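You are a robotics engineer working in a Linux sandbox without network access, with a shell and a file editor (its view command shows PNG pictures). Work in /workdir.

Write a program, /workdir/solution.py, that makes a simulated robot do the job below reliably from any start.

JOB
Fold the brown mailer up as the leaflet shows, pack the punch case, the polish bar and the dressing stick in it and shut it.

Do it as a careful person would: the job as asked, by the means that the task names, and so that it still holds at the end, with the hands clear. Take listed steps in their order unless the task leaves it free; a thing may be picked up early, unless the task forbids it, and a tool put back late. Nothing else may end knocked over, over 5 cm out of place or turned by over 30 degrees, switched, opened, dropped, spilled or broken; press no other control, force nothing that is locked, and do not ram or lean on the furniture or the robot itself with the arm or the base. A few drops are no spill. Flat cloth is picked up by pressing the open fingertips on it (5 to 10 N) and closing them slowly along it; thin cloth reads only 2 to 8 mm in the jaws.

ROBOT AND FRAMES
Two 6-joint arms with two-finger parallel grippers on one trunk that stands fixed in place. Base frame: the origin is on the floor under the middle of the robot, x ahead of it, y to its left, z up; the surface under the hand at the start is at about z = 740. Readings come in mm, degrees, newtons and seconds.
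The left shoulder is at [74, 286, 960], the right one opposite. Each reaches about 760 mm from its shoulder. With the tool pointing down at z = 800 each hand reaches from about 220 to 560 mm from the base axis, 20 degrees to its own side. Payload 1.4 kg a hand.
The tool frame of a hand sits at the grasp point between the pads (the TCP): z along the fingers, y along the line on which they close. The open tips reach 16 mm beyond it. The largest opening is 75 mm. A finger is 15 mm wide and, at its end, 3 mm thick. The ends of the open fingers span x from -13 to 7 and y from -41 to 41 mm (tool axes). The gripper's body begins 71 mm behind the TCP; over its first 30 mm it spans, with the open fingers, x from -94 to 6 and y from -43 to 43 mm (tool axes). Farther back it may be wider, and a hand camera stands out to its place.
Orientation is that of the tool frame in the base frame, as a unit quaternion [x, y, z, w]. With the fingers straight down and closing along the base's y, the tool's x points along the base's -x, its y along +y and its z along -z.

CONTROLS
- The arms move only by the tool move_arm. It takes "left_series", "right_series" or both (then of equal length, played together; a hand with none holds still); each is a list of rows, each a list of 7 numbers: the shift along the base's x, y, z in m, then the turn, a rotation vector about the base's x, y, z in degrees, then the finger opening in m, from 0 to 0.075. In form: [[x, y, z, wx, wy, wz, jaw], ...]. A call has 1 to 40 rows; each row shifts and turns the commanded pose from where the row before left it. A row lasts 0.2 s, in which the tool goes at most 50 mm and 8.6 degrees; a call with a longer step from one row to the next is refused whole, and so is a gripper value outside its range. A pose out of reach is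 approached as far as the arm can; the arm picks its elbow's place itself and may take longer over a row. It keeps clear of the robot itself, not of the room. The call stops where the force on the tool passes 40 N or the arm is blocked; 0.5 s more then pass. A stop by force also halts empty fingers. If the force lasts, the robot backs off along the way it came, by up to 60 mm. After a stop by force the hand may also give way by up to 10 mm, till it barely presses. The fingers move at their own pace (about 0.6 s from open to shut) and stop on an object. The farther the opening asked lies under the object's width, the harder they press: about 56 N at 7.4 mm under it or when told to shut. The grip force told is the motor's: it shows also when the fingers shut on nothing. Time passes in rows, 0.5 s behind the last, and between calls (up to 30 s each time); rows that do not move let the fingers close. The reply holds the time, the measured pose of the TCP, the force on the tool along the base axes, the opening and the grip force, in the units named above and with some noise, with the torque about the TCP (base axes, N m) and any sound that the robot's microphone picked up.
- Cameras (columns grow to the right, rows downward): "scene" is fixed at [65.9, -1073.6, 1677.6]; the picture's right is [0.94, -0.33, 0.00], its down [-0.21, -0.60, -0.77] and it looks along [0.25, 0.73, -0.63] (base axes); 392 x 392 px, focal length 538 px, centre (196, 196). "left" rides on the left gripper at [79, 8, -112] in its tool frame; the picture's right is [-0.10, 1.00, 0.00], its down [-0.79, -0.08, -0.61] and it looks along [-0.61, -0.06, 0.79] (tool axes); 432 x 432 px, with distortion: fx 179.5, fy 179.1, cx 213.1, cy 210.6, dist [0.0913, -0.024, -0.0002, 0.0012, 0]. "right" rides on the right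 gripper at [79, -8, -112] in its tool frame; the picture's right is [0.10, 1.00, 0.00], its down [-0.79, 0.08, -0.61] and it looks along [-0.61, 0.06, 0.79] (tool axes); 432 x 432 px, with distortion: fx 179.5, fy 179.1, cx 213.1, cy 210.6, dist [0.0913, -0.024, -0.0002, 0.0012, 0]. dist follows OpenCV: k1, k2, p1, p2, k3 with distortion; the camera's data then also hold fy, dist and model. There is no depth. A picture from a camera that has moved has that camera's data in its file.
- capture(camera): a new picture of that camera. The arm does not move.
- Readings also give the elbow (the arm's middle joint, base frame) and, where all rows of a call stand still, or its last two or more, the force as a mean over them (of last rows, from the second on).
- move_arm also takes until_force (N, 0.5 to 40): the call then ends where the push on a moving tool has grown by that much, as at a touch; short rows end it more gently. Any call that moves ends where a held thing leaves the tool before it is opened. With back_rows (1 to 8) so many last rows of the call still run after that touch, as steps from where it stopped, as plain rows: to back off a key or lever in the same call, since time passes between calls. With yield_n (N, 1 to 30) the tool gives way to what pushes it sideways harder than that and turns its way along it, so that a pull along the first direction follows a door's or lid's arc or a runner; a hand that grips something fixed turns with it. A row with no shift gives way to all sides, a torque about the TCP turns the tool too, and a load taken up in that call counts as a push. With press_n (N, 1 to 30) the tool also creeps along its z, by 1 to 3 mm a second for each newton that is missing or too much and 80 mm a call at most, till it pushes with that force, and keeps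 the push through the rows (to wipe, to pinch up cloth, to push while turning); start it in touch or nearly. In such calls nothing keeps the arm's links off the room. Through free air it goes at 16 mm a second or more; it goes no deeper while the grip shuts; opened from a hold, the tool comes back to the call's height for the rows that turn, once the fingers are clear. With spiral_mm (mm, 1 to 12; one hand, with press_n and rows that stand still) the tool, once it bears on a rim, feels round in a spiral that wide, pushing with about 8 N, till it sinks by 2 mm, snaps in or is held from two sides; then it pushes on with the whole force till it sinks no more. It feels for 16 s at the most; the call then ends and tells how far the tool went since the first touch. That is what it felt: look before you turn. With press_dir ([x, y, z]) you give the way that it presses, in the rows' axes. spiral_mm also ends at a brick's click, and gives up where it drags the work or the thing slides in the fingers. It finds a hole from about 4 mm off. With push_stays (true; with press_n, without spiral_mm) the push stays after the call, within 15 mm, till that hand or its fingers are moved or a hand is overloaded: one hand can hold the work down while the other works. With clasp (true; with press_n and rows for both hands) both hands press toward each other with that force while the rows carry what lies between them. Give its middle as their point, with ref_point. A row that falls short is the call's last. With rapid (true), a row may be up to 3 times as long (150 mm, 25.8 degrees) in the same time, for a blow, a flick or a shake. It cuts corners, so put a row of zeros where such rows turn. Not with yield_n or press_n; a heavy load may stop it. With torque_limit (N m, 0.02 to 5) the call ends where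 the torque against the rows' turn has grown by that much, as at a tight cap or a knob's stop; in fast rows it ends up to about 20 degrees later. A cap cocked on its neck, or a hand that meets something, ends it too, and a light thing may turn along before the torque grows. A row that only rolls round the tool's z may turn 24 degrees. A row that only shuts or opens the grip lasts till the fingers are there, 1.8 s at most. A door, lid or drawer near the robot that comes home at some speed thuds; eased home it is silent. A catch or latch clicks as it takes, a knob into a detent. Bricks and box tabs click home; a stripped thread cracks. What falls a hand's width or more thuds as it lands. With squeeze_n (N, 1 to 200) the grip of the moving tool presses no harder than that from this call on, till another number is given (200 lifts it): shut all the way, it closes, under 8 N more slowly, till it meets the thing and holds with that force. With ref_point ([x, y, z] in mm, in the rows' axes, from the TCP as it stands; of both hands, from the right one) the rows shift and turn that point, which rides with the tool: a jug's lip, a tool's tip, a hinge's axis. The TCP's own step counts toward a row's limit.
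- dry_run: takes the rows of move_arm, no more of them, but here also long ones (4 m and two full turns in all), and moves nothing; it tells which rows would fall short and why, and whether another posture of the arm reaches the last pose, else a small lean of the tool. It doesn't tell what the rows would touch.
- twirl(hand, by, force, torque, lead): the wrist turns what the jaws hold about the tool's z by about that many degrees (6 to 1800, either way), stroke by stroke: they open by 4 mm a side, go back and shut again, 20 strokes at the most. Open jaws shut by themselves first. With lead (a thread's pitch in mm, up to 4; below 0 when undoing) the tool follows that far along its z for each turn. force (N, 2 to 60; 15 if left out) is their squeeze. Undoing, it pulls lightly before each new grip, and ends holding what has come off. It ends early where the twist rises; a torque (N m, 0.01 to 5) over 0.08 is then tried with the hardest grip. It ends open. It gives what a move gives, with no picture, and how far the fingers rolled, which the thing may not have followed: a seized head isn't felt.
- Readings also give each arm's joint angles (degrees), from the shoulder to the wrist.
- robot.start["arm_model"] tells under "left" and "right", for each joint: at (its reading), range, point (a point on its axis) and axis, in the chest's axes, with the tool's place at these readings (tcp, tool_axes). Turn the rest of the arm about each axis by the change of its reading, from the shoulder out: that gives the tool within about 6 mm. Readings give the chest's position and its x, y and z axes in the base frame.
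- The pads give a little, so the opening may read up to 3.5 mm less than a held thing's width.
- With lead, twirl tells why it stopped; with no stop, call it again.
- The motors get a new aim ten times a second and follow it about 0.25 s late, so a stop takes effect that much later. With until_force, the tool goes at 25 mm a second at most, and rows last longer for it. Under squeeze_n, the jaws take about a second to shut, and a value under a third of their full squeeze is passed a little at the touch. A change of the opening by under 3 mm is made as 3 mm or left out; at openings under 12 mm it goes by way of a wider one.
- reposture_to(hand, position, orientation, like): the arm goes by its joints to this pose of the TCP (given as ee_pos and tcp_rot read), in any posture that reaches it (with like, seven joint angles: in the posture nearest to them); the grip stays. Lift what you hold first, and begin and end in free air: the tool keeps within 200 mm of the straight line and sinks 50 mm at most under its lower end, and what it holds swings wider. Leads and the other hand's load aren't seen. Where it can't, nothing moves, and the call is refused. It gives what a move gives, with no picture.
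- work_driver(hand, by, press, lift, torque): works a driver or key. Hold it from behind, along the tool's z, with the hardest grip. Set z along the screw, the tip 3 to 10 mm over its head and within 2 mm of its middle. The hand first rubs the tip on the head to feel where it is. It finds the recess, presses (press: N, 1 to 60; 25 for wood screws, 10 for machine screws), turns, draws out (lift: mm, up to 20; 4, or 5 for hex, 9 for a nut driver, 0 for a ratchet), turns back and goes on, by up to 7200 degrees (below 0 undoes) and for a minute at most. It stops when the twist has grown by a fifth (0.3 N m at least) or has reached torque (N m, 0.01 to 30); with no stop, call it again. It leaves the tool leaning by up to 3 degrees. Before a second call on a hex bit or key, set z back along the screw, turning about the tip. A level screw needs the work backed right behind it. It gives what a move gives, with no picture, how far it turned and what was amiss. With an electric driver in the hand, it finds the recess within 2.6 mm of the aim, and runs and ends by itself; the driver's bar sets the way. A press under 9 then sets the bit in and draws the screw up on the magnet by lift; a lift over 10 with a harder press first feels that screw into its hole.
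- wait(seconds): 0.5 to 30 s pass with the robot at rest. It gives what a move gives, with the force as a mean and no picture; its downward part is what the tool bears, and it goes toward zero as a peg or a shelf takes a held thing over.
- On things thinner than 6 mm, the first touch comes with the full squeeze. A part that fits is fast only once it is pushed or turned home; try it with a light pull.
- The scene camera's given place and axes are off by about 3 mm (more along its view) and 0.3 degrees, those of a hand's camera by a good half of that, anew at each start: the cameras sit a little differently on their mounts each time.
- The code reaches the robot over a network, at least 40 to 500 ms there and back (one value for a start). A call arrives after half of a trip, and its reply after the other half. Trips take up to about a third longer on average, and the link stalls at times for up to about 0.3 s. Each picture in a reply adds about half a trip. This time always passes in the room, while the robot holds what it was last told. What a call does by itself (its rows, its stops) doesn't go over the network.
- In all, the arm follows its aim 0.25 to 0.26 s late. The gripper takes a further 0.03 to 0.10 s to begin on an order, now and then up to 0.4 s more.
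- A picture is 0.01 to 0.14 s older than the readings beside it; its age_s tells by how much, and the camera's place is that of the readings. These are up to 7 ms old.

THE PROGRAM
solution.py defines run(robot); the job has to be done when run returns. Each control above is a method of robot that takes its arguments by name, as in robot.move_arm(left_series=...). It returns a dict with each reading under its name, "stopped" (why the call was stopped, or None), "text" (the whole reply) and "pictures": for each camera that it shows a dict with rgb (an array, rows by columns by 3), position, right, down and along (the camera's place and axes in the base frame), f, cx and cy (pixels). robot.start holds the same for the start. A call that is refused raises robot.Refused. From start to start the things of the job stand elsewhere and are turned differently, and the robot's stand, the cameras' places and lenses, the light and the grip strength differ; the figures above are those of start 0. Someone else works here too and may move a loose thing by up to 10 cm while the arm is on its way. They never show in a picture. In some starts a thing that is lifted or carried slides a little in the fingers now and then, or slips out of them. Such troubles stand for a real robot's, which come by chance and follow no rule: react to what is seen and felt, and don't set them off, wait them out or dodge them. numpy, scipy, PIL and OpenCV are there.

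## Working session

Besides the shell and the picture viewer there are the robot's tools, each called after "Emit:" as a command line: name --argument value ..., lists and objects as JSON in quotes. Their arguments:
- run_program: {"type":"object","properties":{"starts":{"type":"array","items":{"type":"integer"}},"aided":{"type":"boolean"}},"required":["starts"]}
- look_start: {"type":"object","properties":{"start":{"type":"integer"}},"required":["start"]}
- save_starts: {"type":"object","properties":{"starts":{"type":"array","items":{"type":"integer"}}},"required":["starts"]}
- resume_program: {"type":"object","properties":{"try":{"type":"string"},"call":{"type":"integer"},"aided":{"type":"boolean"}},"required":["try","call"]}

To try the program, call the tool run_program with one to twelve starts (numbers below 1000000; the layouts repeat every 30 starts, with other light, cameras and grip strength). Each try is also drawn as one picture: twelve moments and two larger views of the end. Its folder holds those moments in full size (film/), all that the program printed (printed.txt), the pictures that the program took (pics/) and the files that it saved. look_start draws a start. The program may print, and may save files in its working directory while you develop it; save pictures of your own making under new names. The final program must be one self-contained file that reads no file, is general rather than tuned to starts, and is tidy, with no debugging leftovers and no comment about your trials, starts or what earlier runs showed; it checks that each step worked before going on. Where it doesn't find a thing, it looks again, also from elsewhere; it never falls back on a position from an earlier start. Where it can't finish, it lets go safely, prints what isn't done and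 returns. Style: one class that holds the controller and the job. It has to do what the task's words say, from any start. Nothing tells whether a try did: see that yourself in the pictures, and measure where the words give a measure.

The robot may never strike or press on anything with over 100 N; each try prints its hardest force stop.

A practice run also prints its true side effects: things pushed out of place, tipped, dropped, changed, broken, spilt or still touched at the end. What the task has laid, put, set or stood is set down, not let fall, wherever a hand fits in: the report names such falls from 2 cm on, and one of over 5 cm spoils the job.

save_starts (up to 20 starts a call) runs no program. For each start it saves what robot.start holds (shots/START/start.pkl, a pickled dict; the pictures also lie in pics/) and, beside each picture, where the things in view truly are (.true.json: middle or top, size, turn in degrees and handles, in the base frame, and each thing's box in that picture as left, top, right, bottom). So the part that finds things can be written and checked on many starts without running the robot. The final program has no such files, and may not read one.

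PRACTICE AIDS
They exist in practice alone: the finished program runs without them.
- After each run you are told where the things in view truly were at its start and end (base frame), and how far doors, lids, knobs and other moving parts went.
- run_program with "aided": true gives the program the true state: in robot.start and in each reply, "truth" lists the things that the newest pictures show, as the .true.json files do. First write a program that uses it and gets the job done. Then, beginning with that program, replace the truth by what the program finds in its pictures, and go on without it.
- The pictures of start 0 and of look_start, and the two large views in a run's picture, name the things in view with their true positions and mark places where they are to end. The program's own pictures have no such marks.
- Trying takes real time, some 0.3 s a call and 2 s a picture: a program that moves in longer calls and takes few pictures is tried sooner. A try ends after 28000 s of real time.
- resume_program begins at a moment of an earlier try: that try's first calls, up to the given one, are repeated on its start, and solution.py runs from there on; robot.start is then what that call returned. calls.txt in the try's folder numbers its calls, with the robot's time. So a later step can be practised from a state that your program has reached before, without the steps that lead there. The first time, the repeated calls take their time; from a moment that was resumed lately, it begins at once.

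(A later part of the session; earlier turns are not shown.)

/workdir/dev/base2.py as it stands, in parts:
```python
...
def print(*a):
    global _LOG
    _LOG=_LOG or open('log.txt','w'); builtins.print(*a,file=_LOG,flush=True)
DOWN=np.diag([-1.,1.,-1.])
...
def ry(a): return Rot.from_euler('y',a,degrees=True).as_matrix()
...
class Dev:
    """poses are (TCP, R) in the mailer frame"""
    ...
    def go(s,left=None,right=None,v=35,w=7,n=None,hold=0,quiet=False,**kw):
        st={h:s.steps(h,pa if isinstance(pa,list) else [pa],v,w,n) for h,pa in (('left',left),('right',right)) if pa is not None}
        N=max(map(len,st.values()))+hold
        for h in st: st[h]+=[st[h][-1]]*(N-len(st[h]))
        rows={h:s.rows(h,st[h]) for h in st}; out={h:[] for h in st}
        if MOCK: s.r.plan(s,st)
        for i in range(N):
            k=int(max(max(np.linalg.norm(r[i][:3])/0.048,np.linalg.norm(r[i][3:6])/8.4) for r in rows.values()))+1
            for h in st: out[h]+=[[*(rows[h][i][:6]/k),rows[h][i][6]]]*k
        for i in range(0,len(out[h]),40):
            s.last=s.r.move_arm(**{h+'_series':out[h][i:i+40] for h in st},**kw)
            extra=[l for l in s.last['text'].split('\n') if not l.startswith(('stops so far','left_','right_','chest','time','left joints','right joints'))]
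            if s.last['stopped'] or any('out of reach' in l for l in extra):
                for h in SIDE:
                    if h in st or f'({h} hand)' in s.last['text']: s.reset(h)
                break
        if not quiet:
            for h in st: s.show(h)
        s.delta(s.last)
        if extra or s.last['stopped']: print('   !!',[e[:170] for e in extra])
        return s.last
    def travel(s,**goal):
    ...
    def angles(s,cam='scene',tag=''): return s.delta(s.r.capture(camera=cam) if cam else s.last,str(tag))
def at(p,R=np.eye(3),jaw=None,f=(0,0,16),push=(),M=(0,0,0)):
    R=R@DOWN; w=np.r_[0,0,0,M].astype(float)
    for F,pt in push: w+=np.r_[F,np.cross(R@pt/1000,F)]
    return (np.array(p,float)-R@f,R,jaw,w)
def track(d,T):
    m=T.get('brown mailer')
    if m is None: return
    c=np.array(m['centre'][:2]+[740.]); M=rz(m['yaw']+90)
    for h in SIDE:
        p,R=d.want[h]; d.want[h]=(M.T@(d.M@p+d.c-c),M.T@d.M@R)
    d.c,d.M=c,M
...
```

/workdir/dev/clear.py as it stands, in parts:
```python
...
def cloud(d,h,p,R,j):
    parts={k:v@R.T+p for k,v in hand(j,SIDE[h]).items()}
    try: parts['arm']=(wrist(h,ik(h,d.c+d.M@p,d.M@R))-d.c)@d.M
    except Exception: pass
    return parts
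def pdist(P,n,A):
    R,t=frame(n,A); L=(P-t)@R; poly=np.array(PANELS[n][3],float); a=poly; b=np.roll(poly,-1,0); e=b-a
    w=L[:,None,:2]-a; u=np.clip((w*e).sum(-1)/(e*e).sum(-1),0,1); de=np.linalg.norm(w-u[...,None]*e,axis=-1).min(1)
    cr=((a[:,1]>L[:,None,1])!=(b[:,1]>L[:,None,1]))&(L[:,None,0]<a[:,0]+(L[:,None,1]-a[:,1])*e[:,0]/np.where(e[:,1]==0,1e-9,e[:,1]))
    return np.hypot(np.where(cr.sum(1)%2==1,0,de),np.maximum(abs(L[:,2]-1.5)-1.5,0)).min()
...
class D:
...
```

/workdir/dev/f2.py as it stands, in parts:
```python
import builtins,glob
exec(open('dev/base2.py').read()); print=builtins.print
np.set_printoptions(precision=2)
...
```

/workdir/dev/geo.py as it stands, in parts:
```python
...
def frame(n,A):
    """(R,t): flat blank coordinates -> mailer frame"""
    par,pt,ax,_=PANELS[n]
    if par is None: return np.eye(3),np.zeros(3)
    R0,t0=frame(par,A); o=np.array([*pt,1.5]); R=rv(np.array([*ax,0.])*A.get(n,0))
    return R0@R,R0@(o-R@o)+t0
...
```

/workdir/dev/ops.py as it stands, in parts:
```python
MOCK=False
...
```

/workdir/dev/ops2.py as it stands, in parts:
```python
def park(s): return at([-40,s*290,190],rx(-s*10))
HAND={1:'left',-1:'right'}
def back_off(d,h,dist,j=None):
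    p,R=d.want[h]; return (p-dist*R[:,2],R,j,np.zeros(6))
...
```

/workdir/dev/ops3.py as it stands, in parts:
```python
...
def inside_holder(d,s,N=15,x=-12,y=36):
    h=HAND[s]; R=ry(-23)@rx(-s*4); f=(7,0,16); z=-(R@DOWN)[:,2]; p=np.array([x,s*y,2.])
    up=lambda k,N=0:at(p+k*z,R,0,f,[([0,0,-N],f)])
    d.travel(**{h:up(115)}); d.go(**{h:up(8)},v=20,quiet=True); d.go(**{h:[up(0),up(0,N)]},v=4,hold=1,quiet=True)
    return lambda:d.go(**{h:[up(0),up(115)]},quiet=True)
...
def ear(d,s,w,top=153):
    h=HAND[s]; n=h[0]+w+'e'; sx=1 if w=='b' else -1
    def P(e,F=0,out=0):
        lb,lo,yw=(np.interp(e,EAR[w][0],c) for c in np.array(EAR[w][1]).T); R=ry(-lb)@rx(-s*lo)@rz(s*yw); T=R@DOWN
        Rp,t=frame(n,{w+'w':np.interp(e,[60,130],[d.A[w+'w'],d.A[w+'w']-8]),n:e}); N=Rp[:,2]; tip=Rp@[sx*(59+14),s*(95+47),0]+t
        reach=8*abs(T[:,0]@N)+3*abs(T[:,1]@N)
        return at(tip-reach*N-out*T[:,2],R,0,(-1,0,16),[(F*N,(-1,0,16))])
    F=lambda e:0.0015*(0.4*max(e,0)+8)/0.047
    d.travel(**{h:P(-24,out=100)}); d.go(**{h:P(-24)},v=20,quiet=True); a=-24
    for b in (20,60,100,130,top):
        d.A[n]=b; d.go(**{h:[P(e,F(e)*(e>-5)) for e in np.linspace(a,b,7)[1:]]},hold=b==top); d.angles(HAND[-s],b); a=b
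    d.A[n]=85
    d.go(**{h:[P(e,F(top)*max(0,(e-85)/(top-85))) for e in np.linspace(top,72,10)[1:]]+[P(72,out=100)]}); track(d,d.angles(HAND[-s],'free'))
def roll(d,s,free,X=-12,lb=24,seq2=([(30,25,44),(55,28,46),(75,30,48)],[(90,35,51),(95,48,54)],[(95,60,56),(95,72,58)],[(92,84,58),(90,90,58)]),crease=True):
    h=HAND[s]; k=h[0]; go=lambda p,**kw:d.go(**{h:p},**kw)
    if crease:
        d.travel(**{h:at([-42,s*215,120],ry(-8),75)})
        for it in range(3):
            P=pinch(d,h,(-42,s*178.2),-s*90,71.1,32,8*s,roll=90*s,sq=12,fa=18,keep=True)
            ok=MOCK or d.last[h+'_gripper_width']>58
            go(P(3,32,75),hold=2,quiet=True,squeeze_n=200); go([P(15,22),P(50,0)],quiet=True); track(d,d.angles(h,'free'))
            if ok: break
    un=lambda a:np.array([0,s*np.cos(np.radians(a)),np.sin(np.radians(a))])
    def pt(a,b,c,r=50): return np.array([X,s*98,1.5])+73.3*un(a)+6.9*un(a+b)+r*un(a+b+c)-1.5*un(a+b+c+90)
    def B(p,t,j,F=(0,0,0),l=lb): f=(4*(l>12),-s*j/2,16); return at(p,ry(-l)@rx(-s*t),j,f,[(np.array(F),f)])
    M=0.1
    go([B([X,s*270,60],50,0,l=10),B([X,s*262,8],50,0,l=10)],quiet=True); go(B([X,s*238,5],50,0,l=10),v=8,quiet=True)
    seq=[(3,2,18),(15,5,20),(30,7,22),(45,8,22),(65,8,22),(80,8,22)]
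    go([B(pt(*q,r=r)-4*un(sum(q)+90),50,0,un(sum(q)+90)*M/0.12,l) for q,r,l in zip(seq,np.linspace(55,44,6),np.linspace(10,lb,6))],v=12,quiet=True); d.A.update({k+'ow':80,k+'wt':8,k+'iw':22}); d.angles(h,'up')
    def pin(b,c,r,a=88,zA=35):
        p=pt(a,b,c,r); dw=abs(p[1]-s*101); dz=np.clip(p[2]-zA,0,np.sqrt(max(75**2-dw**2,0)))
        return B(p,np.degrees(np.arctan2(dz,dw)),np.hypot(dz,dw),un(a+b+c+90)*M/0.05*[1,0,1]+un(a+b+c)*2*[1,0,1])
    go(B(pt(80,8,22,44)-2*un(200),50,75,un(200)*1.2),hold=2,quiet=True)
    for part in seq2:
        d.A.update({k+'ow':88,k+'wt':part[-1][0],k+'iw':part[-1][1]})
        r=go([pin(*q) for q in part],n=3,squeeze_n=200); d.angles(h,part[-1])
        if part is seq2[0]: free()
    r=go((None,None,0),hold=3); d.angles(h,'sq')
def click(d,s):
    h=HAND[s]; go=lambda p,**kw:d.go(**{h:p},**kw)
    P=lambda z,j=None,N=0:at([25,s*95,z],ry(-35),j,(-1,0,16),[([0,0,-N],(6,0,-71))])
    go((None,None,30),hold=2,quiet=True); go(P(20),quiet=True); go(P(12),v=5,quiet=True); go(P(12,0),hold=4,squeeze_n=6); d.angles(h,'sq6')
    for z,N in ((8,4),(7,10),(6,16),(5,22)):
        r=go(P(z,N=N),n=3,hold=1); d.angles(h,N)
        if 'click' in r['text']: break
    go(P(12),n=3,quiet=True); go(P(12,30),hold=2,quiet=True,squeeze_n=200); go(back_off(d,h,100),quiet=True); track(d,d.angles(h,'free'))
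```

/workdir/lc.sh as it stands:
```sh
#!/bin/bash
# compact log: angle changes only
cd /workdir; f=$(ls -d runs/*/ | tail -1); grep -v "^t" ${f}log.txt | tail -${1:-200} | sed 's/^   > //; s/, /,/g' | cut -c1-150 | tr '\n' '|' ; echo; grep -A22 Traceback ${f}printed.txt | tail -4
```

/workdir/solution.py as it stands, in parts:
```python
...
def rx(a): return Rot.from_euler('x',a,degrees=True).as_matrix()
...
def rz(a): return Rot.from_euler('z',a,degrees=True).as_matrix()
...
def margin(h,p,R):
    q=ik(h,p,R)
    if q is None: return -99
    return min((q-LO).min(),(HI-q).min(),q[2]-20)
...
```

Emit:
resume_program --try "057_start27" --call 193 --aided true

```text
start 27: the program ran to its end; ended at 500 s after 121 calls; force stops 0; side effects: parcel is still touched; picture: runs/058_start27/film.png
truly, at the start (base frame, mm): brown mailer middle [372.0, 45.0, 741.0], turned -89.0 degrees; punch case middle [620.0, 321.0, 748.0], turned 93.0 degrees; brown mailer inside top [376.0, 45.0, 743.0], turned -89.0 degrees; polish bar middle [560.0, -230.0, 748.0], turned 149.0 degrees; dressing stick middle [361.0, -315.0, 748.0], turned -6.0 degrees; brown mailer right inner wall middle [376.0, -169.0, 741.0], turned to 0.0 degrees (shut 90.0, open 0.0); brown mailer right wall top middle [375.0, -130.0, 741.0], turned to 0.0 degrees (shut 90.0, open 0.0); brown mailer right outer wall middle [375.0, -90.0, 741.0], turned to -0.0 degrees (shut 90.0, open 0.0); brown mailer left front ear middle [276.0, 165.0, 741.0], turned to -0.0 degrees (shut 90.0, open 0.0); brown mailer left outer wall middle [370.0, 180.0, 741.0], turned to -0.0 degrees (shut 90.0, open 0.0); brown mailer right back ear middle [469.0, -75.0, 741.0], turned to 0.0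 degrees (shut 90.0, open 0.0); brown mailer front wall middle [277.0, 43.0, 741.0], turned to -0.0 degrees (shut 90.0, open 0.0); brown mailer right front ear middle [280.0, -78.0, 741.0], turned to -0.0 degrees (shut 90.0, open 0.0); brown mailer left wall top middle [370.0, 220.0, 741.0], turned to 0.0 degrees (shut 90.0, open 0.0); brown mailer left inner wall middle [369.0, 259.0, 741.0], turned to 0.0 degrees (shut 90.0, open 0.0); brown mailer left back ear middle [465.0, 168.0, 741.0], turned to 0.0 degrees (shut 90.0, open 0.0)
truly, at the end (base frame, mm): brown mailer middle [180.0, -223.0, 802.0], turned -91.0 degrees; punch case middle [620.0, 321.0, 748.0], turned 93.0 degrees; polish bar middle [563.0, -230.0, 748.0], turned 148.0 degrees; dressing stick middle [361.0, -318.0, 748.0], turned -5.0 degrees; brown mailer left inner wall middle [184.0, -10.0, 787.0], turned to 0.2 degrees (shut 90.0, open 0.0); brown mailer right wall top middle [234.0, -368.0, 832.0], turned to 29.4 degrees (shut 90.0, open 0.0); brown mailer right outer wall middle [204.0, -344.0, 820.0], turned to 51.3 degrees (shut 90.0, open 0.0); brown mailer right front ear middle [203.0, -318.0, 862.0], turned to 83.8 degrees (shut 90.0, open 0.0); brown mailer right inner wall middle [255.0, -337.0, 836.0], turned to 68.7 degrees (shut 90.0, open 0.0); brown mailer left outer wall middle [183.0, -89.0, 793.0], turned to -0.8 degrees (shut 90.0, open 0.0); brown mailer left front ear middle [207.0, -123.0, 848.0], turned to 85.3 degrees (shut 90.0, open 0.0); brown mailer left back ear middle [235.0, -129.0, 768.0], turned to 83.3 degrees (shut 90.0, open 0.0); brown mailer right lid wing middle [327.0, -344.0, 763.0], turned to 1.1 degrees (shut 90.0, open 0.0); brown mailer front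 wall middle [191.0, -218.0, 878.0], turned to 75.9 degrees (shut 90.0, open 0.0); scrap tray middle [445.0, -520.0, 755.0], turned -88.0 degrees; brown mailer left lid wing middle [332.0, -116.0, 748.0], turned to 1.3 degrees (shut 90.0, open 0.0)
truly, parts that move: brown mailer right inner wall turns from 90 (shut) to 0 (open) degrees: 0 at the start, 0 to 115.8 on the way, 68.7 at the end; brown mailer right wall top turns from 90 (shut) to 0 (open) degrees: 0 at the start, -1.2 to 56 on the way, 29.4 at the end; brown mailer right outer wall turns from 90 (shut) to 0 (open) degrees: -0 at the start, -1.4 to 93.4 on the way, 51.3 at the end; brown mailer left front ear turns from 90 (shut) to 0 (open) degrees: -0 at the start, -7.4 to 159.3 on the way, 85.3 at the end; brown mailer left outer wall turns from 90 (shut) to 0 (open) degrees: -0 at the start, -0.8 to 8.1 on the way, -0.8 at the end; brown mailer right back ear turns from 90 (shut) to 0 (open) degrees: 0 at the start, -20 to 160.2 on the way, 84.8 at the end; brown mailer front wall turns from 90 (shut) to 0 (open) degrees: -0 at the start, -0 to 86.9 on the way, 75.9 at the end; brown mailer right front ear turns from 90 (shut) to 0 (open) degrees: -0 at the start, -7.4 to 155.7 on the way, 83.8 at the end
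```

```bash
cd /workdir && ./lc.sh
```

```text
336  lfe=85.2 rbe=85.7 rfe=83.8 m=[391,0,741,0,0]|339  bw=68.1 fw=77.7 lbe=83.4|359  riw=8.8|361  riw=32.5|361 32 |363  riw=8.9|366 free |375  rfe=85.9 riw=22.5 row=77.1 rwt=7.8|375 up |378  riw=19.8 row=82.1 rwt=5.9|380  rbe=105.5 rfe=105.5 riw=42.1 row=93.4 rwt=56.0|380 (75,30,48) |387  rbe=96.8 rfe=98.8 riw=97.3 rwt=34.8 m=[392,4,741,0,0]|387 (95,48,54) |390  rbe=89.2 rfe=89.4 riw=109.8 row=89.4 rwt=29.0|390 (95,72,58) |392  rwt=27.4|392 (90,90,58) |395 sq |399  m=[432,16,741,2,0]|400  m=[440,20,741,2,0]|402 sq6 |404  riw=107.8|404 4 |407  m=[443,20,741,2,0]|407 10 |410 16 |412 22 |414  m=[438,14,741,2,0]|416  riw=111.4|418  m=[358,-22,770,-1,16]|418 free |421  m=[266,-243,878,13,38]|424  m=[215,-232,831,11,42]|   !! ["right hand out of reach,approached as far as the arm can: row 7 (row 7: the arm would meet the robot's body; short by 19.0 mm and 4.0 degrees)|425  m=[211,-231,831,11,43]|   !! ["right hand out of reach,approached as far as the arm can: row 1 (row 1: the arm would meet the robot's body; short by 20.0 mm and 1.0 degrees)|427  rwt=24.6 m=[203,-227,832,10,46]|   !! ["right hand out of reach,approached as far as the arm can: row 1 (row 1: the arm would meet the robot's body; short by 8.0 mm and 1.0 degrees)"|431  low=8.1 riw=113.9 m=[198,-226,834,10,50]|432  rwt=22.7|   !! ["left hand out of reach,approached as far as the arm can: row 1 (row 1: the arm would meet the robot's body; short by 9.0 mm and 0.0 degrees)"]|434  m=[195,-226,834,9,52]|   !! ["left hand out of reach,approached as far as the arm can: row 1 (row 1: the arm would meet the robot's body; short by 19.0 mm and 1.0 degrees)"|   !! ["left hand out of reach,approached as far as the arm can: row 1 (row 1: the arm would meet the robot's body; short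 by 9.0 mm and 1.0 degrees)"]|   !! ["left hand out of reach,approached as far as the arm can: row 1 (row 1: the arm would meet the robot's body; short by 38.0 mm and 3.0 degrees)"|   !! ["left hand out of reach,approached as far as the arm can: row 1 (row 1: the arm would meet the robot's body; short by 16.0 mm and 2.0 degrees)"|437 32 |   !! ["left hand out of reach,approached as far as the arm can: row 2 (row 2: the arm would meet the robot's body; short by 14.0 mm and 6.0 degrees)"|440  m=[193,-226,834,9,54]|   !! ["left hand out of reach,approached as far as the arm can: row 1 (row 1: the arm would meet the robot's body; short by 17.0 mm and 5.0 degrees)"|440 free |442  riw=115.7 rwt=20.9|   !! ["left hand out of reach,approached as far as the arm can: row 1 (row 1: the arm would meet the robot's body; short by 33.0 mm and 4.0 degrees)"|   !! ["left hand out of reach,approached as far as the arm can: row 1 (row 1: the arm would meet the robot's body; short by 14.0 mm and 2.0 degrees)"|444  m=[191,-226,834,9,56]|   !! ["left hand out of reach,approached as far as the arm can: row 1 (row 1: the arm would meet the robot's body; short by 5.0 mm and 1.0 degrees)"]|   !! ["left hand out of reach,approached as far as the arm can: row 1 (row 1: the arm would meet the robot's body; short by 41.0 mm and 1.0 degrees)"|   !! ["left hand out of reach,approached as far as the arm can: row 1 (row 1: the arm would meet the robot's body; short by 39.0 mm and 3.0 degrees)"|446 32 |   !! ["left hand out of reach,approached as far as the arm can: row 1 (row 1: the arm would meet the robot's body; short by 22.0 mm and 7.0 degrees)"|   !! ["left hand out of reach,approached as far as the arm can: row 1 (row 1: the arm would meet the robot's body; short by 31.0 mm and 5.0 degrees)"|450 free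 |451  m=[190,-226,835,8,58]|   !! ["left hand out of reach,approached as far as the arm can: row 1 (row 1: the arm would meet the robot's body; short by 33.0 mm and 4.0 degrees)"|   !! ["left hand out of reach,approached as far as the arm can: row 1 (row 1: the arm would meet the robot's body; short by 14.0 mm and 2.0 degrees)"|   !! ["left hand out of reach,approached as far as the arm can: row 1 (row 1: the arm would meet the robot's body; short by 5.0 mm and 1.0 degrees)"]|   !! ["left hand out of reach,approached as far as the arm can: row 1 (row 1: the arm would meet the robot's body; short by 40.0 mm and 1.0 degrees)"|   !! ["left hand out of reach,approached as far as the arm can: row 1 (row 1: the arm would meet the robot's body; short by 39.0 mm and 3.0 degrees)"|457 32 |   !! ["left hand out of reach,approached as far as the arm can: row 1 (row 1: the arm would meet the robot's body; short by 22.0 mm and 6.0 degrees)"|460  riw=114.0|   !! ["left hand out of reach,approached as far as the arm can: row 1 (row 1: the arm would meet the robot's body; short by 31.0 mm and 6.0 degrees)"|460 free |   !! ["left hand out of reach,approached as far as the arm can: row 1 (row 1: the arm would meet the robot's body; short by 14.0 mm and 7.0 degrees)"|   !! ["left hand out of reach,approached as far as the arm can: row 2 (row 2: the arm would meet the robot's body; short by 6.0 mm and 3.0 degrees)"]|   !! ["left hand out of reach,approached as far as the arm can: row 1 (row 1: the arm would meet the robot's body; short by 11.0 mm and 7.0 degrees)"|464 up |   !! ["left hand out of reach,approached as far as the arm can: row 1 (row 1: the arm would meet the robot's body; short by 8.0 mm and 7.0 degrees)"]|468  fw=75.9 lfe=87.6 low=-0.6 rbe=84.8 rfe=83.9 riw=77.5 row=56.7 rwt=31.2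 m=[180,-222,804,-2,71]|   !! ['stopped in row 8 (right hand): the held thing left the tool; the commanded pose is now the measured one']|468 (75,30,48) lfe=85.4|   !! ["right hand out of reach,approached as far as the arm can: row 1 (row 1: the arm would meet the robot's body; short by 28.0 mm and 0.0 degrees)|472  bw=73.3 row=51.3 rwt=29.4|   !! ["left hand out of reach,approached as far as the arm can: row 1 (row 1: the arm would meet the robot's body; short by 25.0 mm and 7.0 degrees)"|473 (95,48,54) |   !! ["left hand out of reach,approached as far as the arm can: row 1 (row 1: the arm would meet the robot's body; short by 13.0 mm and 6.0 degrees)"|475 (95,72,58) |   !! ["left hand out of reach,approached as far as the arm can: row 1 (row 1: the arm would meet the robot's body; short by 12.0 mm and 6.0 degrees)"|477 (90,90,58) |480 sq |   !! ["left hand out of reach,approached as far as the arm can: row 1 (row 1: the arm would meet the robot's body; short by 11.0 mm and 6.0 degrees)"|   !! ["left hand out of reach,approached as far as the arm can: row 1 (row 1: the arm would meet the robot's body; short by 6.0 mm and 3.0 degrees)"]|   !! ["left hand out of reach,approached as far as the arm can: row 1 (row 1: the arm would meet the robot's body; short by 13.0 mm and 6.0 degrees)"|485 sq6 |   !! ["left hand out of reach,approached as far as the arm can: row 1 (row 1: the arm would meet the robot's body; short by 14.0 mm and 6.0 degrees)"|487 4 |   !! ["left hand out of reach,approached as far as the arm can: row 1 (row 1: the arm would meet the robot's body; short by 16.0 mm and 7.0 degrees)"|489 10 |   !! ["left hand out of reach,approached as far as the arm can: row 1 (row 1: the arm would meet the robot's body; short by 19.0 mm and 8.0 degrees)"|490 16 |   !! ["left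 hand out of reach,approached as far as the arm can: row 1 (row 1: the arm would meet the robot's body; short by 18.0 mm and 6.0 degrees)"|492 22 |   !! ["left hand out of reach,approached as far as the arm can: row 1 (row 1: the arm would meet the robot's body; short by 13.0 mm and 6.0 degrees)"|   !! ["left hand out of reach,approached as far as the arm can: row 1 (row 1: the arm would meet the robot's body; short by 17.0 mm and 7.0 degrees)"|496  riw=68.7|496 free |
```

```bash
cd /workdir
python3 - <<'E'
s=open('dev/base2.py').read()
s=s.replace("""        if extra or s.last['stopped']: print('   !!',[e[:170] for e in extra])""","""        if any(extra) or s.last['stopped']: print('   !!',[e[:120] for e in extra])
        if 'out of reach' in s.last['text']:
            s.bad=getattr(s,'bad',0)+1
            if s.bad>2: raise RuntimeError('out of reach')""")
open('dev/base2.py','w').write(s)
s=open('dev/ops3.py').read()
s=s.replace("def P(e,F=0,out=0):","def P(e,F=0,out=0,hh=22):").replace("frame(n,{w+'w':np.interp(e,[60,130],[d.A[w+'w'],d.A[w+'w']-8]),n:e}); N=Rp[:,2]; tip=Rp@[sx*(59+14)","frame(n,{w+'w':85,n:e}); N=Rp[:,2]; tip=Rp@[sx*(59+hh)")
s=s.replace("[(F*N,(-1,0,16))])\n    F=lambda","[(F*(N+[0,0,-0.6*(e>55)]),(-1,0,16))])\n    F=lambda")
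s=s.replace("[P(e,F(e)*(e>-5)) for","[P(e,F(e)*(e>-5),hh=np.interp(e,[55,top],[24,13])) for").replace("P(-24,out=100)","P(-24,out=100,hh=24)").replace("P(-24)}","P(-24,hh=24)}")
s=s.replace("""d.go(**{h:[P(e,F(top)*max(0,(e-85)/(top-85))) for e in np.linspace(top,72,10)[1:]]+[P(72,out=100)]}); track""","""for a,b in ((top,120),(120,95)):
        d.go(**{h:[P(e,F(top)*max(0,(e-85)/(top-85)),hh=np.interp(e,[95,top],[9,13])) for e in np.linspace(a,b,5)[1:]]}); d.angles(HAND[-s],b)
    d.go(**{h:[P(72,hh=10),P(72,out=100)]}); track""")
open('dev/ops3.py','w').write(s)
E
cat > dev/e38.py <<'E'
def run(robot):
    d=Dev(robot,c=(391,0),yaw=0); track(d,d.angles()); d.A={'fw':83,'bw':80,'lfe':-7,'rfe':-7}
    for s in (1,-1):
        free=inside_holder(d,-s)
        ear(d,s,'b'); ear(d,s,'f'); d.travel(**{HAND[s]:park(s)}); free(); d.travel(**{HAND[-s]:park(-s)}); track(d,d.angles())
E
./mk.sh dev/base2.py dev/geo.py dev/ops.py dev/ops2.py dev/ops3.py dev/e38.py; python3 dev/mock.py | uniq | cut -c1-220; awk '$2>215 && $2<226' runs/057_start27/calls.txt
```

```text
119 216.5 s move_arm
120 216.8 s capture
121 218.5 s move_arm
122 220.6 s move_arm
123 220.9 s capture
124 223.5 s move_arm
125 225.6 s move_arm
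```

Emit:
resume_program --try "057_start27" --call 123 --aided true

```text
start 27: the program ran to its end; ended at 349 s after 87 calls; force stops 0; side effects: none; picture: runs/059_start27/film.png
truly, at the start (base frame, mm): brown mailer middle [372.0, 45.0, 741.0], turned -89.0 degrees; punch case middle [620.0, 321.0, 748.0], turned 93.0 degrees; brown mailer inside top [376.0, 45.0, 743.0], turned -89.0 degrees; polish bar middle [560.0, -230.0, 748.0], turned 149.0 degrees; dressing stick middle [361.0, -315.0, 748.0], turned -6.0 degrees; brown mailer right inner wall middle [376.0, -169.0, 741.0], turned to 0.0 degrees (shut 90.0, open 0.0); brown mailer right wall top middle [375.0, -130.0, 741.0], turned to 0.0 degrees (shut 90.0, open 0.0); brown mailer right outer wall middle [375.0, -90.0, 741.0], turned to -0.0 degrees (shut 90.0, open 0.0); brown mailer left front ear middle [276.0, 165.0, 741.0], turned to -0.0 degrees (shut 90.0, open 0.0); brown mailer left outer wall middle [370.0, 180.0, 741.0], turned to -0.0 degrees (shut 90.0, open 0.0); brown mailer right back ear middle [469.0, -75.0, 741.0], turned to 0.0 degrees (shut 90.0, open 0.0); brown mailer front wall middle [277.0, 43.0, 741.0], turned to -0.0 degrees (shut 90.0, open 0.0); brown mailer right front ear middle [280.0, -78.0, 741.0], turned to -0.0 degrees (shut 90.0, open 0.0); brown mailer left wall top middle [370.0, 220.0, 741.0], turned to 0.0 degrees (shut 90.0, open 0.0); brown mailer left inner wall middle [369.0, 259.0, 741.0], turned to 0.0 degrees (shut 90.0, open 0.0); brown mailer left back ear middle [465.0, 168.0, 741.0], turned to 0.0 degrees (shut 90.0, open 0.0)
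truly, at the end (base frame, mm): brown mailer middle [391.0, 0.0, 741.0], turned -90.0 degrees; punch case middle [620.0, 321.0, 748.0], turned 93.0 degrees; brown mailer inside top [395.0, 0.0, 743.0], turned -90.0 degrees; polish bar middle [563.0, -230.0, 748.0], turned 148.0 degrees; dressing stick middle [361.0, -318.0, 748.0], turned -5.0 degrees; brown mailer right inner wall middle [390.0, -215.0, 742.0], turned to 0.1 degrees (shut 90.0, open 0.0); brown mailer left inner wall middle [392.0, 214.0, 742.0], turned to 0.1 degrees (shut 90.0, open 0.0); brown mailer right lid wing middle [484.0, -115.0, 867.0], turned to -0.1 degrees (shut 90.0, open 0.0); brown mailer left lid wing middle [485.0, 113.0, 867.0], turned to 1.2 degrees (shut 90.0, open 0.0); brown mailer right wall top middle [390.0, -175.0, 742.0], turned to -0.1 degrees (shut 90.0, open 0.0); brown mailer left wall top middle [392.0, 174.0, 742.0], turned to -0.1 degrees (shut 90.0, open 0.0); brown mailer right front ear middle [351.0, -98.0, 781.0], turned to 83.4 degrees (shut 90.0, open 0.0); brown mailer left front ear middle [352.0, 97.0, 781.0], turned to 85.5 degrees (shut 90.0, open 0.0); brown mailer right outer wall middle [390.0, -135.0, 742.0], turned to 0.0 degrees (shut 90.0, open 0.0); brown mailer left outer wall middle [392.0, 135.0, 742.0], turned to 0.0 degrees (shut 90.0, open 0.0); brown mailer right back ear middle [433.0, -98.0, 782.0], turned to 84.1 degrees (shut 90.0, open 0.0)
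truly, parts that move: brown mailer right inner wall turns from 90 (shut) to 0 (open) degrees: 0 at the start, 0 to 0.3 on the way, 0.1 at the end; brown mailer right wall top turns from 90 (shut) to 0 (open) degrees: 0 at the start, -0.1 to 0.8 on the way, -0.1 at the end; brown mailer right outer wall turns from 90 (shut) to 0 (open) degrees: -0 at the start, -1.4 to 0.1 on the way, 0 at the end; brown mailer left front ear turns from 90 (shut) to 0 (open) degrees: -0 at the start, -7.4 to 159.6 on the way, 85.5 at the end; brown mailer left outer wall turns from 90 (shut) to 0 (open) degrees: -0 at the start, -0 to 0.6 on the way, 0 at the end; brown mailer right back ear turns from 90 (shut) to 0 (open) degrees: 0 at the start, -20 to 158.7 on the way, 84.1 at the end; brown mailer front wall turns from 90 (shut) to 0 (open) degrees: -0 at the start, -0 to 89.6 on the way, 79.6 at the end; brown mailer right front ear turns from 90 (shut) to 0 (open) degrees: -0 at the start, -7.4 to 156.2 on the way, 83.4 at the end
```

```bash
cd /workdir && ./lc.sh
```

```text
221  lfe=-7.4 rbe=-12.8 rfe=-7.4 m=[391,0,741,0,0]|224  bw=78.2 fw=82.6|226  lbe=-13.0|233  lbe=-10.5|235  bw=83.8 lbe=16.7|235 20 |237  lbe=53.4|237 60 |240  lbe=96.6|240 100 |243  bw=81.0 lbe=125.9|243 130 |245  bw=76.6 lbe=152.7|245 153 |248  lbe=120.1|248 120 |250  lbe=93.6|250 95 |252  lbe=81.6|252 free |259  fw=85.6 lfe=16.5|259 20 |261  fw=89.6 lfe=47.3|261 60 |264  fw=84.3 lfe=98.4|264 100 |267  fw=80.4 lfe=129.3|267 130 |269  lfe=159.5|269 153 |272  lfe=121.3|272 120 |274  lfe=93.6|274 95 |276  lfe=85.5|276 free |296  rbe=-9.3|298  bw=86.9 rbe=12.7|298 20 |300  bw=92.3 rbe=47.9|300 60 |303  rbe=97.9|303 100 |306  bw=81.4 rbe=129.2|306 130 |308  bw=74.4 rbe=158.7|308 153 |311  rbe=122.7|311 120 |313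  rbe=96.1|313 95 |315  rbe=84.1|315 free |320  rfe=-5.2|322  fw=86.4 rfe=18.4|322 20 |324  fw=89.4 rfe=51.7|324 60 |327  fw=84.8 rfe=98.4|327 100 |330  fw=80.1 rfe=128.3|330 130 |332  rfe=156.1|332 153 |335  rfe=119.4|335 120 |337  rfe=93.6|337 95 |339  rfe=83.4|339 free |
```

```bash
cd /workdir && cat >> dev/ops3.py <<'E'
def upright(d,s,w,th):
    h=HAND[s]; sx=1 if w=='b' else -1; O=np.array([sx*59,s*96,1.5]); lb=20 if w=='b' else 25
    def P(t,j=None,N=0,out=0):
        Q=ry(-sx*(t-78)); R=Q@ry(-lb); return at(O+Q@[-sx*25,0,47]-out*(R@DOWN)[:,2],R,j,(-1,0,16),[([0,0,-N],(-1,0,16))],M=(0,-sx*0.015*N,0))
    d.travel(**{h:P(th,40,out=60)}); d.go(**{h:P(th)},v=20,quiet=True); d.go(**{h:P(th,0)},hold=4,squeeze_n=12); d.angles(h,'grip')
    d.go(**{h:P(93,N=4)},n=6,hold=1); d.angles(h,'up'); d.go(**{h:P(87)},n=3,quiet=True); d.go(**{h:P(87,40)},hold=2,squeeze_n=200,quiet=True); d.go(**{h:P(87,out=60)},quiet=True); track(d,d.angles(h,'free')); d.A[w+'w']=85
E
cat > dev/e39.py <<'E'
def run(robot):
    d=Dev(robot,c=(391,0),yaw=0); track(d,d.angles()); d.A={'fw':80,'bw':75,'lfe':85,'rfe':85,'lbe':85,'rbe':85}
    upright(d,-1,'b',75); upright(d,-1,'f',80); d.travel(right=park(-1)); track(d,d.angles())
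    for s in (-1,1):
        free=inside_holder(d,-s,N=10,x=-12,y=38)
        def off(): free(); d.travel(**{HAND[-s]:park(-s)})
        roll(d,s,off)
        if not MOCK and d.last[HAND[s]+'_gripper_width']>11: return
        click(d,s); d.travel(**{HAND[s]:park(s)}); track(d,d.angles())
E
./mk.sh dev/base2.py dev/geo.py dev/ops.py dev/ops2.py dev/ops3.py dev/e39.py; python3 dev/mock.py | uniq | grep -v "rack/.wt"| cut -c1-220; tail -1 runs/059_start27/calls.txt
```

```text
line [383, 379] {'r rack/lid': 0, 'r rack/rwing': 0}
line [383, 380] {'r rack/lid': 2, 'r rack/rwing': 2}
line [383, 380] {'r arm/tuck': 2}
line [387, 347, 197, 192] {'r arm/lid': 5, 'r arm/tuck': 6, 'r arm/rwing': 1}
line [387, 349, 343] {'r arm/lid': 5, 'r arm/tuck': 5, 'r arm/rwing': 2}
line [387, 349, 343] {'r arm/rwing': 5}
line [387, 364, 343] {'r rack/rwing': 0}
line [387, 364, 343] {'r rack/rwing': 5}
line [387, 347, 197, 192] {'l arm/lid': 6, 'l arm/tuck': 6, 'l arm/lwing': 2}
line [387, 349, 343] {'l arm/lid': 6, 'l arm/tuck': 6, 'l arm/lwing': 2}
line [387, 349, 343] {'l arm/lwing': 5}
line [387, 364, 343] {'l rack/lwing': 0}
line [387, 364, 343] {'l rack/lwing': 5}
210 348.2 s capture
```

```bash
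cd /workdir && python3 - <<'E'
s=open('dev/ops3.py').read()
s=s.replace("lb=20 if w=='b' else 25","lb=33 if w=='b' else 25").replace("R=Q@ry(-lb); return","R=ry(-lb-sx*0.6*(t-78)); return")
s=s.replace("X=-12,lb=24","X=-18,lb=27").replace("(-42,s*178.2),-s*90,71.1,32,8*s","(-45,s*178.2),-s*90,71.1,31,10*s").replace("P(3,32,75)","P(3,31,75)")
open('dev/ops3.py','w').write(s)
E
./mk.sh dev/base2.py dev/geo.py dev/ops.py dev/ops2.py dev/ops3.py dev/e39.py; python3 dev/mock.py | uniq | grep -v "rack/.wt"| cut -c1-220
```

```text
line [387, 364, 343] {'r rack/rwing': 1}
line [387, 364, 343] {'l rack/lwing': 1}
```

```bash
cd /workdir && sed -n 364p solution.py | cut -c1-200
```

```text
        r=go([pin(*q) for q in part],n=3,squeeze_n=200); d.angles(h,part[-1])
```

```bash
cd /workdir && python3 - <<'E'
s=open('dev/ops3.py').read()
s=s.replace("X=-18,lb=27","X=-30,lb=24").replace("np.array([X,s*98,1.5])+73.3","np.array([X+np.interp(b+c,[100,150],[0,12]),s*98,1.5])+73.3")
open('dev/ops3.py','w').write(s)
E
./mk.sh dev/base2.py dev/geo.py dev/ops.py dev/ops2.py dev/ops3.py dev/e39.py; python3 dev/mock.py | uniq | grep -v "rack/.wt"| cut -c1-220
```

```text
(no output)
```

Emit:
resume_program --try "059_start27" --call 210 --aided true

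```text
start 27: the program crashed; ended at 476 s after 79 calls; force stops 0; side effects: parcel right side is still touched; parcel right inner is still touched; picture: runs/060_start27/film.png
truly, at the start (base frame, mm): brown mailer middle [372.0, 45.0, 741.0], turned -89.0 degrees; punch case middle [620.0, 321.0, 748.0], turned 93.0 degrees; brown mailer inside top [376.0, 45.0, 743.0], turned -89.0 degrees; polish bar middle [560.0, -230.0, 748.0], turned 149.0 degrees; dressing stick middle [361.0, -315.0, 748.0], turned -6.0 degrees; brown mailer right inner wall middle [376.0, -169.0, 741.0], turned to 0.0 degrees (shut 90.0, open 0.0); brown mailer right wall top middle [375.0, -130.0, 741.0], turned to 0.0 degrees (shut 90.0, open 0.0); brown mailer right outer wall middle [375.0, -90.0, 741.0], turned to -0.0 degrees (shut 90.0, open 0.0); brown mailer left front ear middle [276.0, 165.0, 741.0], turned to -0.0 degrees (shut 90.0, open 0.0); brown mailer left outer wall middle [370.0, 180.0, 741.0], turned to -0.0 degrees (shut 90.0, open 0.0); brown mailer right back ear middle [469.0, -75.0, 741.0], turned to 0.0 degrees (shut 90.0, open 0.0); brown mailer front wall middle [277.0, 43.0, 741.0], turned to -0.0 degrees (shut 90.0, open 0.0); brown mailer right front ear middle [280.0, -78.0, 741.0], turned to -0.0 degrees (shut 90.0, open 0.0); brown mailer left wall top middle [370.0, 220.0, 741.0], turned to 0.0 degrees (shut 90.0, open 0.0); brown mailer left inner wall middle [369.0, 259.0, 741.0], turned to 0.0 degrees (shut 90.0, open 0.0); brown mailer left back ear middle [465.0, 168.0, 741.0], turned to 0.0 degrees (shut 90.0, open 0.0)
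truly, at the end (base frame, mm): brown mailer middle [231.0, -189.0, 857.0], turned -81.0 degrees; punch case middle [620.0, 321.0, 748.0], turned 93.0 degrees; polish bar middle [563.0, -230.0, 748.0], turned 148.0 degrees; dressing stick middle [361.0, -318.0, 748.0], turned -5.0 degrees; brown mailer right front ear middle [234.0, -290.0, 900.0], turned to 89.9 degrees (shut 90.0, open 0.0); brown mailer right inner wall middle [266.0, -280.0, 882.0], turned to 119.1 degrees (shut 90.0, open 0.0); brown mailer right outer wall middle [265.0, -286.0, 878.0], turned to 90.3 degrees (shut 90.0, open 0.0); brown mailer right wall top middle [285.0, -283.0, 911.0], turned to 60.6 degrees (shut 90.0, open 0.0); brown mailer right back ear middle [298.0, -276.0, 861.0], turned to 89.9 degrees (shut 90.0, open 0.0); brown mailer front wall middle [196.0, -201.0, 920.0], turned to 81.5 degrees (shut 90.0, open 0.0); brown mailer back wall middle [304.0, -177.0, 854.0], turned to 81.6 degrees (shut 90.0, open 0.0); brown mailer right lid wing middle [382.0, -287.0, 914.0], turned to -0.1 degrees (shut 90.0, open 0.0); brown mailer lid middle [364.0, -175.0, 926.0], turned to -0.8 degrees (shut 90.0, open 0.0); brown mailer left front ear middle [204.0, -101.0, 919.0], turned to 84.5 degrees (shut 90.0, open 0.0); brown mailer left back ear middle [267.0, -85.0, 879.0], turned to 80.7 degrees (shut 90.0, open 0.0); brown mailer tuck flap middle [423.0, -172.0, 994.0], turned to -0.3 degrees (shut 90.0, open 0.0)
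truly, parts that move: brown mailer right inner wall turns from 90 (shut) to 0 (open) degrees: 0 at the start, 0 to 119.1 on the way, 119.1 at the end; brown mailer right wall top turns from 90 (shut) to 0 (open) degrees: 0 at the start, -1.5 to 73.1 on the way, 60.6 at the end; brown mailer right outer wall turns from 90 (shut) to 0 (open) degrees: -0 at the start, -0.1 to 90.4 on the way, 90.3 at the end; brown mailer left front ear turns from 90 (shut) to 0 (open) degrees: -0 at the start, -7.4 to 159.6 on the way, 84.5 at the end; brown mailer left outer wall turns from 90 (shut) to 0 (open) degrees: -0 at the start, -0 to 0.4 on the way, 0.4 at the end; brown mailer right back ear turns from 90 (shut) to 0 (open) degrees: 0 at the start, -12.8 to 158.7 on the way, 89.9 at the end; brown mailer front wall turns from 90 (shut) to 0 (open) degrees: -0 at the start, -0 to 89.6 on the way, 81.5 at the end; brown mailer right front ear turns from 90 (shut) to 0 (open) degrees: -0 at the start, -7.4 to 156.2 on the way, 89.9 at the end
Traceback (most recent call last):
  File "solution.py", line 385, in run
    free=inside_holder(d,-s,N=10,x=-12,y=38)
  File "solution.py", line 324, in inside_holder
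    d.travel(**{h:up(115)}); d.go(**{h:up(8)},v=20,quiet=True); d.go(**{h:[up(0),up(0,N)]},v=4,hold=1,quiet=True)
                                                                ~~~~^^^^^^^^^^^^^^^^^^^^^^^^^^^^^^^^^^^^^^^^^^^^^
  File "solution.py", line 101, in go
    if s.bad>2: raise RuntimeError('out of reach')
                ^^^^^^^^^^^^^^^^^^^^^^^^^^^^^^^^^^
RuntimeError: out of reach
```

```bash
cd /workdir && ./lc.sh
```

```text
348  lfe=85.5 rbe=84.1 rfe=83.4 m=[391,0,741,0,0]|351  bw=74.4 fw=79.6|353  lbe=81.6|357  rbe=89.2|357 grip |360  bw=86.0 m=[392,1,742,-2,0]|360 up |362  bw=81.6 rbe=86.7 m=[390,4,742,-3,0]|364  rbe=84.3|365 free |373  rfe=90.1|373 grip |376  fw=88.2|376 up |378  fw=84.1 rfe=88.5 m=[391,3,742,-1,0]|380  rfe=83.5|381 free |407  riw=9.0|409  riw=30.4 rwt=2.1|409 31 |412  riw=8.7 rwt=-1.5|414 free |419  riw=11.7 rwt=0.6|424  rbe=86.9 rfe=87.4 riw=20.7 row=78.5 rwt=7.7|424 up |426  riw=18.2 row=82.1 rwt=5.8|428  rbe=93.1 rfe=90.4 riw=33.9 row=90.4 rwt=66.3|428 (75,30,48) |436  riw=70.1 rwt=73.1 m=[391,8,741,-2,0]|436 (95,48,54) |438  rbe=89.4 riw=94.0|438 (95,72,58) |442  riw=110.1 rwt=64.8 m=[389,4,741,0,0]|442 (90,90,58) riw=113.8|445 sq |447  riw=100.2 rwt=60.8 m=[388,-6,741,0,0]|449  riw=101.9 m=[413,-3,741,5,0]|454  riw=114.5 rwt=65.4 m=[424,3,742,-1,0]|454 sq6 |456 4 |458 10 |460  riw=112.1 rwt=67.8|460 16 |462  riw=109.5 rwt=70.6|462 22 |466  riw=101.2 rwt=61.4 m=[424,-6,741,0,0]|468  fw=82.3 rwt=59.2 m=[365,-16,793,-4,15]|468 free |471  rwt=57.1 m=[274,-223,894,12,50]|474  riw=119.1 rwt=60.6 m=[230,-189,858,9,32]|   !! ["right hand out of reach,approached as far as the arm can: row 6 (row 6: the arm would meet the robot's body; short by 1"]|   !! ["right hand out of reach,approached as far as the arm can: row 1 (row 1: the arm would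 meet the robot's body; short by 2"]|   !! ["right hand out of reach,approached as far as the arm can: row 1 (row 1: the arm would meet the robot's body; short by 7"]|
  File "solution.py", line 101, in go
    if s.bad>2: raise RuntimeError('out of reach')
                ^^^^^^^^^^^^^^^^^^^^^^^^^^^^^^^^^^
RuntimeError: out of reach
```

```bash
cd /workdir
cat > /tmp/c6.py <<'E'
exec(open('/workdir/solution.py').read()); exec(open('/workdir/dev/clear.py').read())
d=D(390,0,0); s=1; A={'fw':84,'bw':84,'lfe':88,'lbe':88}
un=lambda a:np.array([0,s*np.cos(np.radians(a)),np.sin(np.radians(a))])
for X,lb,yw in ((5,33,0),(5,42,0),(5,50,0),(-10,42,0),(5,33,15),(5,33,25),(5,40,15)):
    def pt(a,b,c,r=50): return np.array([X,s*98,1.5])+73.3*un(a)+6.9*un(a+b)+r*un(a+b+c)-1.5*un(a+b+c+90)
    out=[]
    for b,c,r in ((8,22,44),(30,25,44),(55,28,46),(75,30,48),(90,35,51),(95,48,54),(95,60,56),(90,90,58)):
        p=pt(88 if b>10 else 80,b,c,r); dw=abs(p[1]-s*101); dz=np.clip(p[2]-35,0,np.sqrt(max(75**2-dw**2,0))); t=np.degrees(np.arctan2(dz,dw)); j=np.hypot(dz,dw)
        if b<10: t,j=50,75
        po=at(p,rz(yw*min(1,t/30))@ry(-lb)@rx(-s*t),j,(4,-s*j/2,16)); C=cloud(d,'left',*po[:3]); P=np.vstack(list(C.values()))
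        out.append(f"{t:.0f}:{min(pdist(P,n,A) for n in ('lid','lwing','tuck','bw')):.0f}/{pdist(P,'fw',A):.0f}/m{margin('left',d.c+po[0],po[1]):.0f}")
    builtins.print(X,lb,yw,*out)
E
python3 /tmp/c6.py
```

```text
5 33 0 50:25/83/m42 60:0/75/m35 46:0/64/m43 31:1/53/m42 15:15/43/m46 0:27/34/m54 0:26/30/m53 0:26/26/m50
5 42 0 50:21/82/m38 60:0/73/m36 46:1/59/m37 31:12/45/m35 15:32/33/m38 0:46/23/m45 0:46/18/m44 0:45/12/m42
5 50 0 50:17/81/m32 60:0/69/m37 46:8/53/m32 31:23/38/m29 15:39/23/m32 0:48/13/m39 0:47/6/m38 0:47/2/m36
-10 42 0 50:32/71/m34 60:10/62/m36 46:11/48/m33 31:25/34/m32 15:47/22/m35 0:61/11/m43 0:61/6/m42 0:60/3/m39
5 33 15 50:45/82/m31 60:21/70/m32 46:21/58/m32 31:30/47/m36 15:27/40/m45 0:27/34/m54 0:26/30/m53 0:26/26/m50
5 33 25 50:56/81/m25 60:39/66/m25 46:41/51/m27 31:43/34/m34 15:31/34/m45 0:27/34/m54 0:26/30/m53 0:26/26/m50
5 40 15 50:41/81/m27 60:23/67/m29 46:29/54/m29 31:40/41/m32 15:40/34/m40 0:42/25/m47 0:41/21/m46 0:40/15/m44
```

```bash
cd /workdir && python3 - <<'E'
s=open('dev/ops3.py').read()
s=s.replace("X=-30,lb=24","X=8,lb=33").replace("np.array([X+np.interp(b+c,[100,150],[0,12]),s*98,1.5])+73.3","np.array([X,s*98,1.5])+73.3")
s=s.replace("return at(p,ry(-l)@rx(-s*t),j,f,[(np.array(F),f)])","return at(p,rz(s*15*min(1,t/30)*(l-10)/(lb-10))@ry(-l)@rx(-s*t),j,f,[(np.array(F),f)])")
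a=s.index("def click(d,s):"); b=s.index("def upright")
s=s[:a]+'''def click(d,s,X=10):
    h=HAND[s]; go=lambda p,**kw:d.go(**{h:p},**kw)
    P=lambda z,j=None,N=0,Ff=0:at([X,s*95,z],ry(-34),j,(-1,0,16),[([0,0,-N],(6,0,-71)),([0,0,-Ff],(-1,0,10))])
    go(P(33),n=2,hold=2,squeeze_n=6,quiet=True); go([P(30,Ff=7),P(12,Ff=7)],v=4); d.angles(h,'down')
    for z,N in ((9,4),(8,10),(7,16),(6,22)):
        r=go(P(z,N=N,Ff=4),n=3,hold=1); d.angles(h,N)
        if 'click' in r['text']: break
    else:
        if not MOCK: raise RuntimeError('no click')
    go(P(10),n=3,quiet=True); go(P(10,30),hold=2,quiet=True,squeeze_n=200); go(back_off(d,h,100),quiet=True); track(d,d.angles(h,'free'))
'''+s[b:]
open('dev/ops3.py','w').write(s)
E
cat > dev/e40.py <<'E'
def run(robot):
    d=Dev(robot,c=(391,3),yaw=-1); track(d,d.angles()); d.A={'fw':84,'bw':82,'lfe':85,'rfe':85,'lbe':85,'rbe':85}
    for s in (-1,1):
        free=inside_holder(d,-s,N=10,x=-12,y=38)
        def off(): free(); d.travel(**{HAND[-s]:park(-s)})
        roll(d,s,off)
        click(d,s); d.travel(**{HAND[s]:park(s)}); track(d,d.angles())
E
./mk.sh dev/base2.py dev/geo.py dev/ops.py dev/ops2.py dev/ops3.py dev/e40.py; python3 dev/mock.py | uniq | grep -v "rack/.wt"| cut -c1-220;  awk '$2>380 && $2<388' runs/060_start27/calls.txt
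```

```text
line [389, 376, 368] {'r cam/robot': 6}
230 381.0 s move_arm
231 381.3 s capture
232 383.9 s move_arm
233 384.4 s capture
234 387.0 s move_arm
```

Emit:
resume_program --try "060_start27" --call 233 --aided true

```text
start 27: the program crashed; ended at 539 s after 95 calls; force stops 0; side effects: parcel left side is still touched; parcel left inner is still touched; parcel left roll is still touched; picture: runs/061_start27/film.png
truly, at the start (base frame, mm): brown mailer middle [372.0, 45.0, 741.0], turned -89.0 degrees; punch case middle [620.0, 321.0, 748.0], turned 93.0 degrees; brown mailer inside top [376.0, 45.0, 743.0], turned -89.0 degrees; polish bar middle [560.0, -230.0, 748.0], turned 149.0 degrees; dressing stick middle [361.0, -315.0, 748.0], turned -6.0 degrees; brown mailer right inner wall middle [376.0, -169.0, 741.0], turned to 0.0 degrees (shut 90.0, open 0.0); brown mailer right wall top middle [375.0, -130.0, 741.0], turned to 0.0 degrees (shut 90.0, open 0.0); brown mailer right outer wall middle [375.0, -90.0, 741.0], turned to -0.0 degrees (shut 90.0, open 0.0); brown mailer left front ear middle [276.0, 165.0, 741.0], turned to -0.0 degrees (shut 90.0, open 0.0); brown mailer left outer wall middle [370.0, 180.0, 741.0], turned to -0.0 degrees (shut 90.0, open 0.0); brown mailer right back ear middle [469.0, -75.0, 741.0], turned to 0.0 degrees (shut 90.0, open 0.0); brown mailer front wall middle [277.0, 43.0, 741.0], turned to -0.0 degrees (shut 90.0, open 0.0); brown mailer right front ear middle [280.0, -78.0, 741.0], turned to -0.0 degrees (shut 90.0, open 0.0); brown mailer left wall top middle [370.0, 220.0, 741.0], turned to 0.0 degrees (shut 90.0, open 0.0); brown mailer left inner wall middle [369.0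, 259.0, 741.0], turned to 0.0 degrees (shut 90.0, open 0.0); brown mailer left back ear middle [465.0, 168.0, 741.0], turned to 0.0 degrees (shut 90.0, open 0.0)
truly, at the end (base frame, mm): brown mailer middle [378.0, 10.0, 741.0], turned -90.0 degrees; punch case middle [620.0, 321.0, 748.0], turned 93.0 degrees; brown mailer inside top [382.0, 10.0, 743.0], turned -90.0 degrees; polish bar middle [563.0, -230.0, 748.0], turned 148.0 degrees; dressing stick middle [361.0, -318.0, 748.0], turned -5.0 degrees; brown mailer left outer wall middle [378.0, 108.0, 778.0], turned to 90.3 degrees (shut 90.0, open 0.0); brown mailer left inner wall middle [378.0, 101.0, 778.0], turned to 88.9 degrees (shut 90.0, open 0.0); brown mailer left front ear middle [345.0, 105.0, 777.0], turned to 90.0 degrees (shut 90.0, open 0.0); brown mailer left back ear middle [411.0, 105.0, 777.0], turned to 90.0 degrees (shut 90.0, open 0.0); brown mailer left wall top middle [378.0, 104.0, 814.0], turned to 91.5 degrees (shut 90.0, open 0.0); brown mailer front wall middle [319.0, 10.0, 778.0], turned to 89.1 degrees (shut 90.0, open 0.0); brown mailer back wall middle [438.0, 10.0, 778.0], turned to 89.0 degrees (shut 90.0, open 0.0); brown mailer left lid wing middle [440.0, 124.0, 872.0], turned to -0.6 degrees (shut 90.0, open 0.0); brown mailer lid middle [440.0, 10.0, 872.0], turned to -0.4 degrees (shut 90.0, open 0.0); brown mailer right inner wall middle [379.0, -82.0, 780.0], turned to 98.5 degrees (shut 90.0, open 0.0); brown mailer right outer wall middle [379.0, -89.0, 778.0], turned to 89.7 degrees (shut 90.0, open 0.0)
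truly, parts that move: brown mailer right inner wall turns from 90 (shut) to 0 (open) degrees: 0 at the start, 0 to 113.4 on the way, 98.5 at the end; brown mailer right wall top turns from 90 (shut) to 0 (open) degrees: 0 at the start, -1.5 to 82.5 on the way, 81.3 at the end; brown mailer right outer wall turns from 90 (shut) to 0 (open) degrees: -0 at the start, -0.1 to 90.3 on the way, 89.7 at the end; brown mailer left front ear turns from 90 (shut) to 0 (open) degrees: -0 at the start, -0 to 90 on the way, 90 at the end; brown mailer left outer wall turns from 90 (shut) to 0 (open) degrees: -0 at the start, -0.1 to 90.3 on the way, 90.3 at the end; brown mailer right back ear turns from 90 (shut) to 0 (open) degrees: 0 at the start, 0 to 92.8 on the way, 89.5 at the end; brown mailer front wall turns from 90 (shut) to 0 (open) degrees: -0 at the start, -0 to 89.1 on the way, 89.1 at the end; brown mailer right front ear turns from 90 (shut) to 0 (open) degrees: -0 at the start, -0 to 90.1 on the way, 89.5 at the end
Traceback (most recent call last):
  File "solution.py", line 389, in run
    click(d,s); d.travel(**{HAND[s]:park(s)}); track(d,d.angles())
    ~~~~~^^^^^
  File "solution.py", line 375, in click
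    if not MOCK: raise RuntimeError('no click')
                 ^^^^^^^^^^^^^^^^^^^^^^^^^^^^^^
RuntimeError: no click
```

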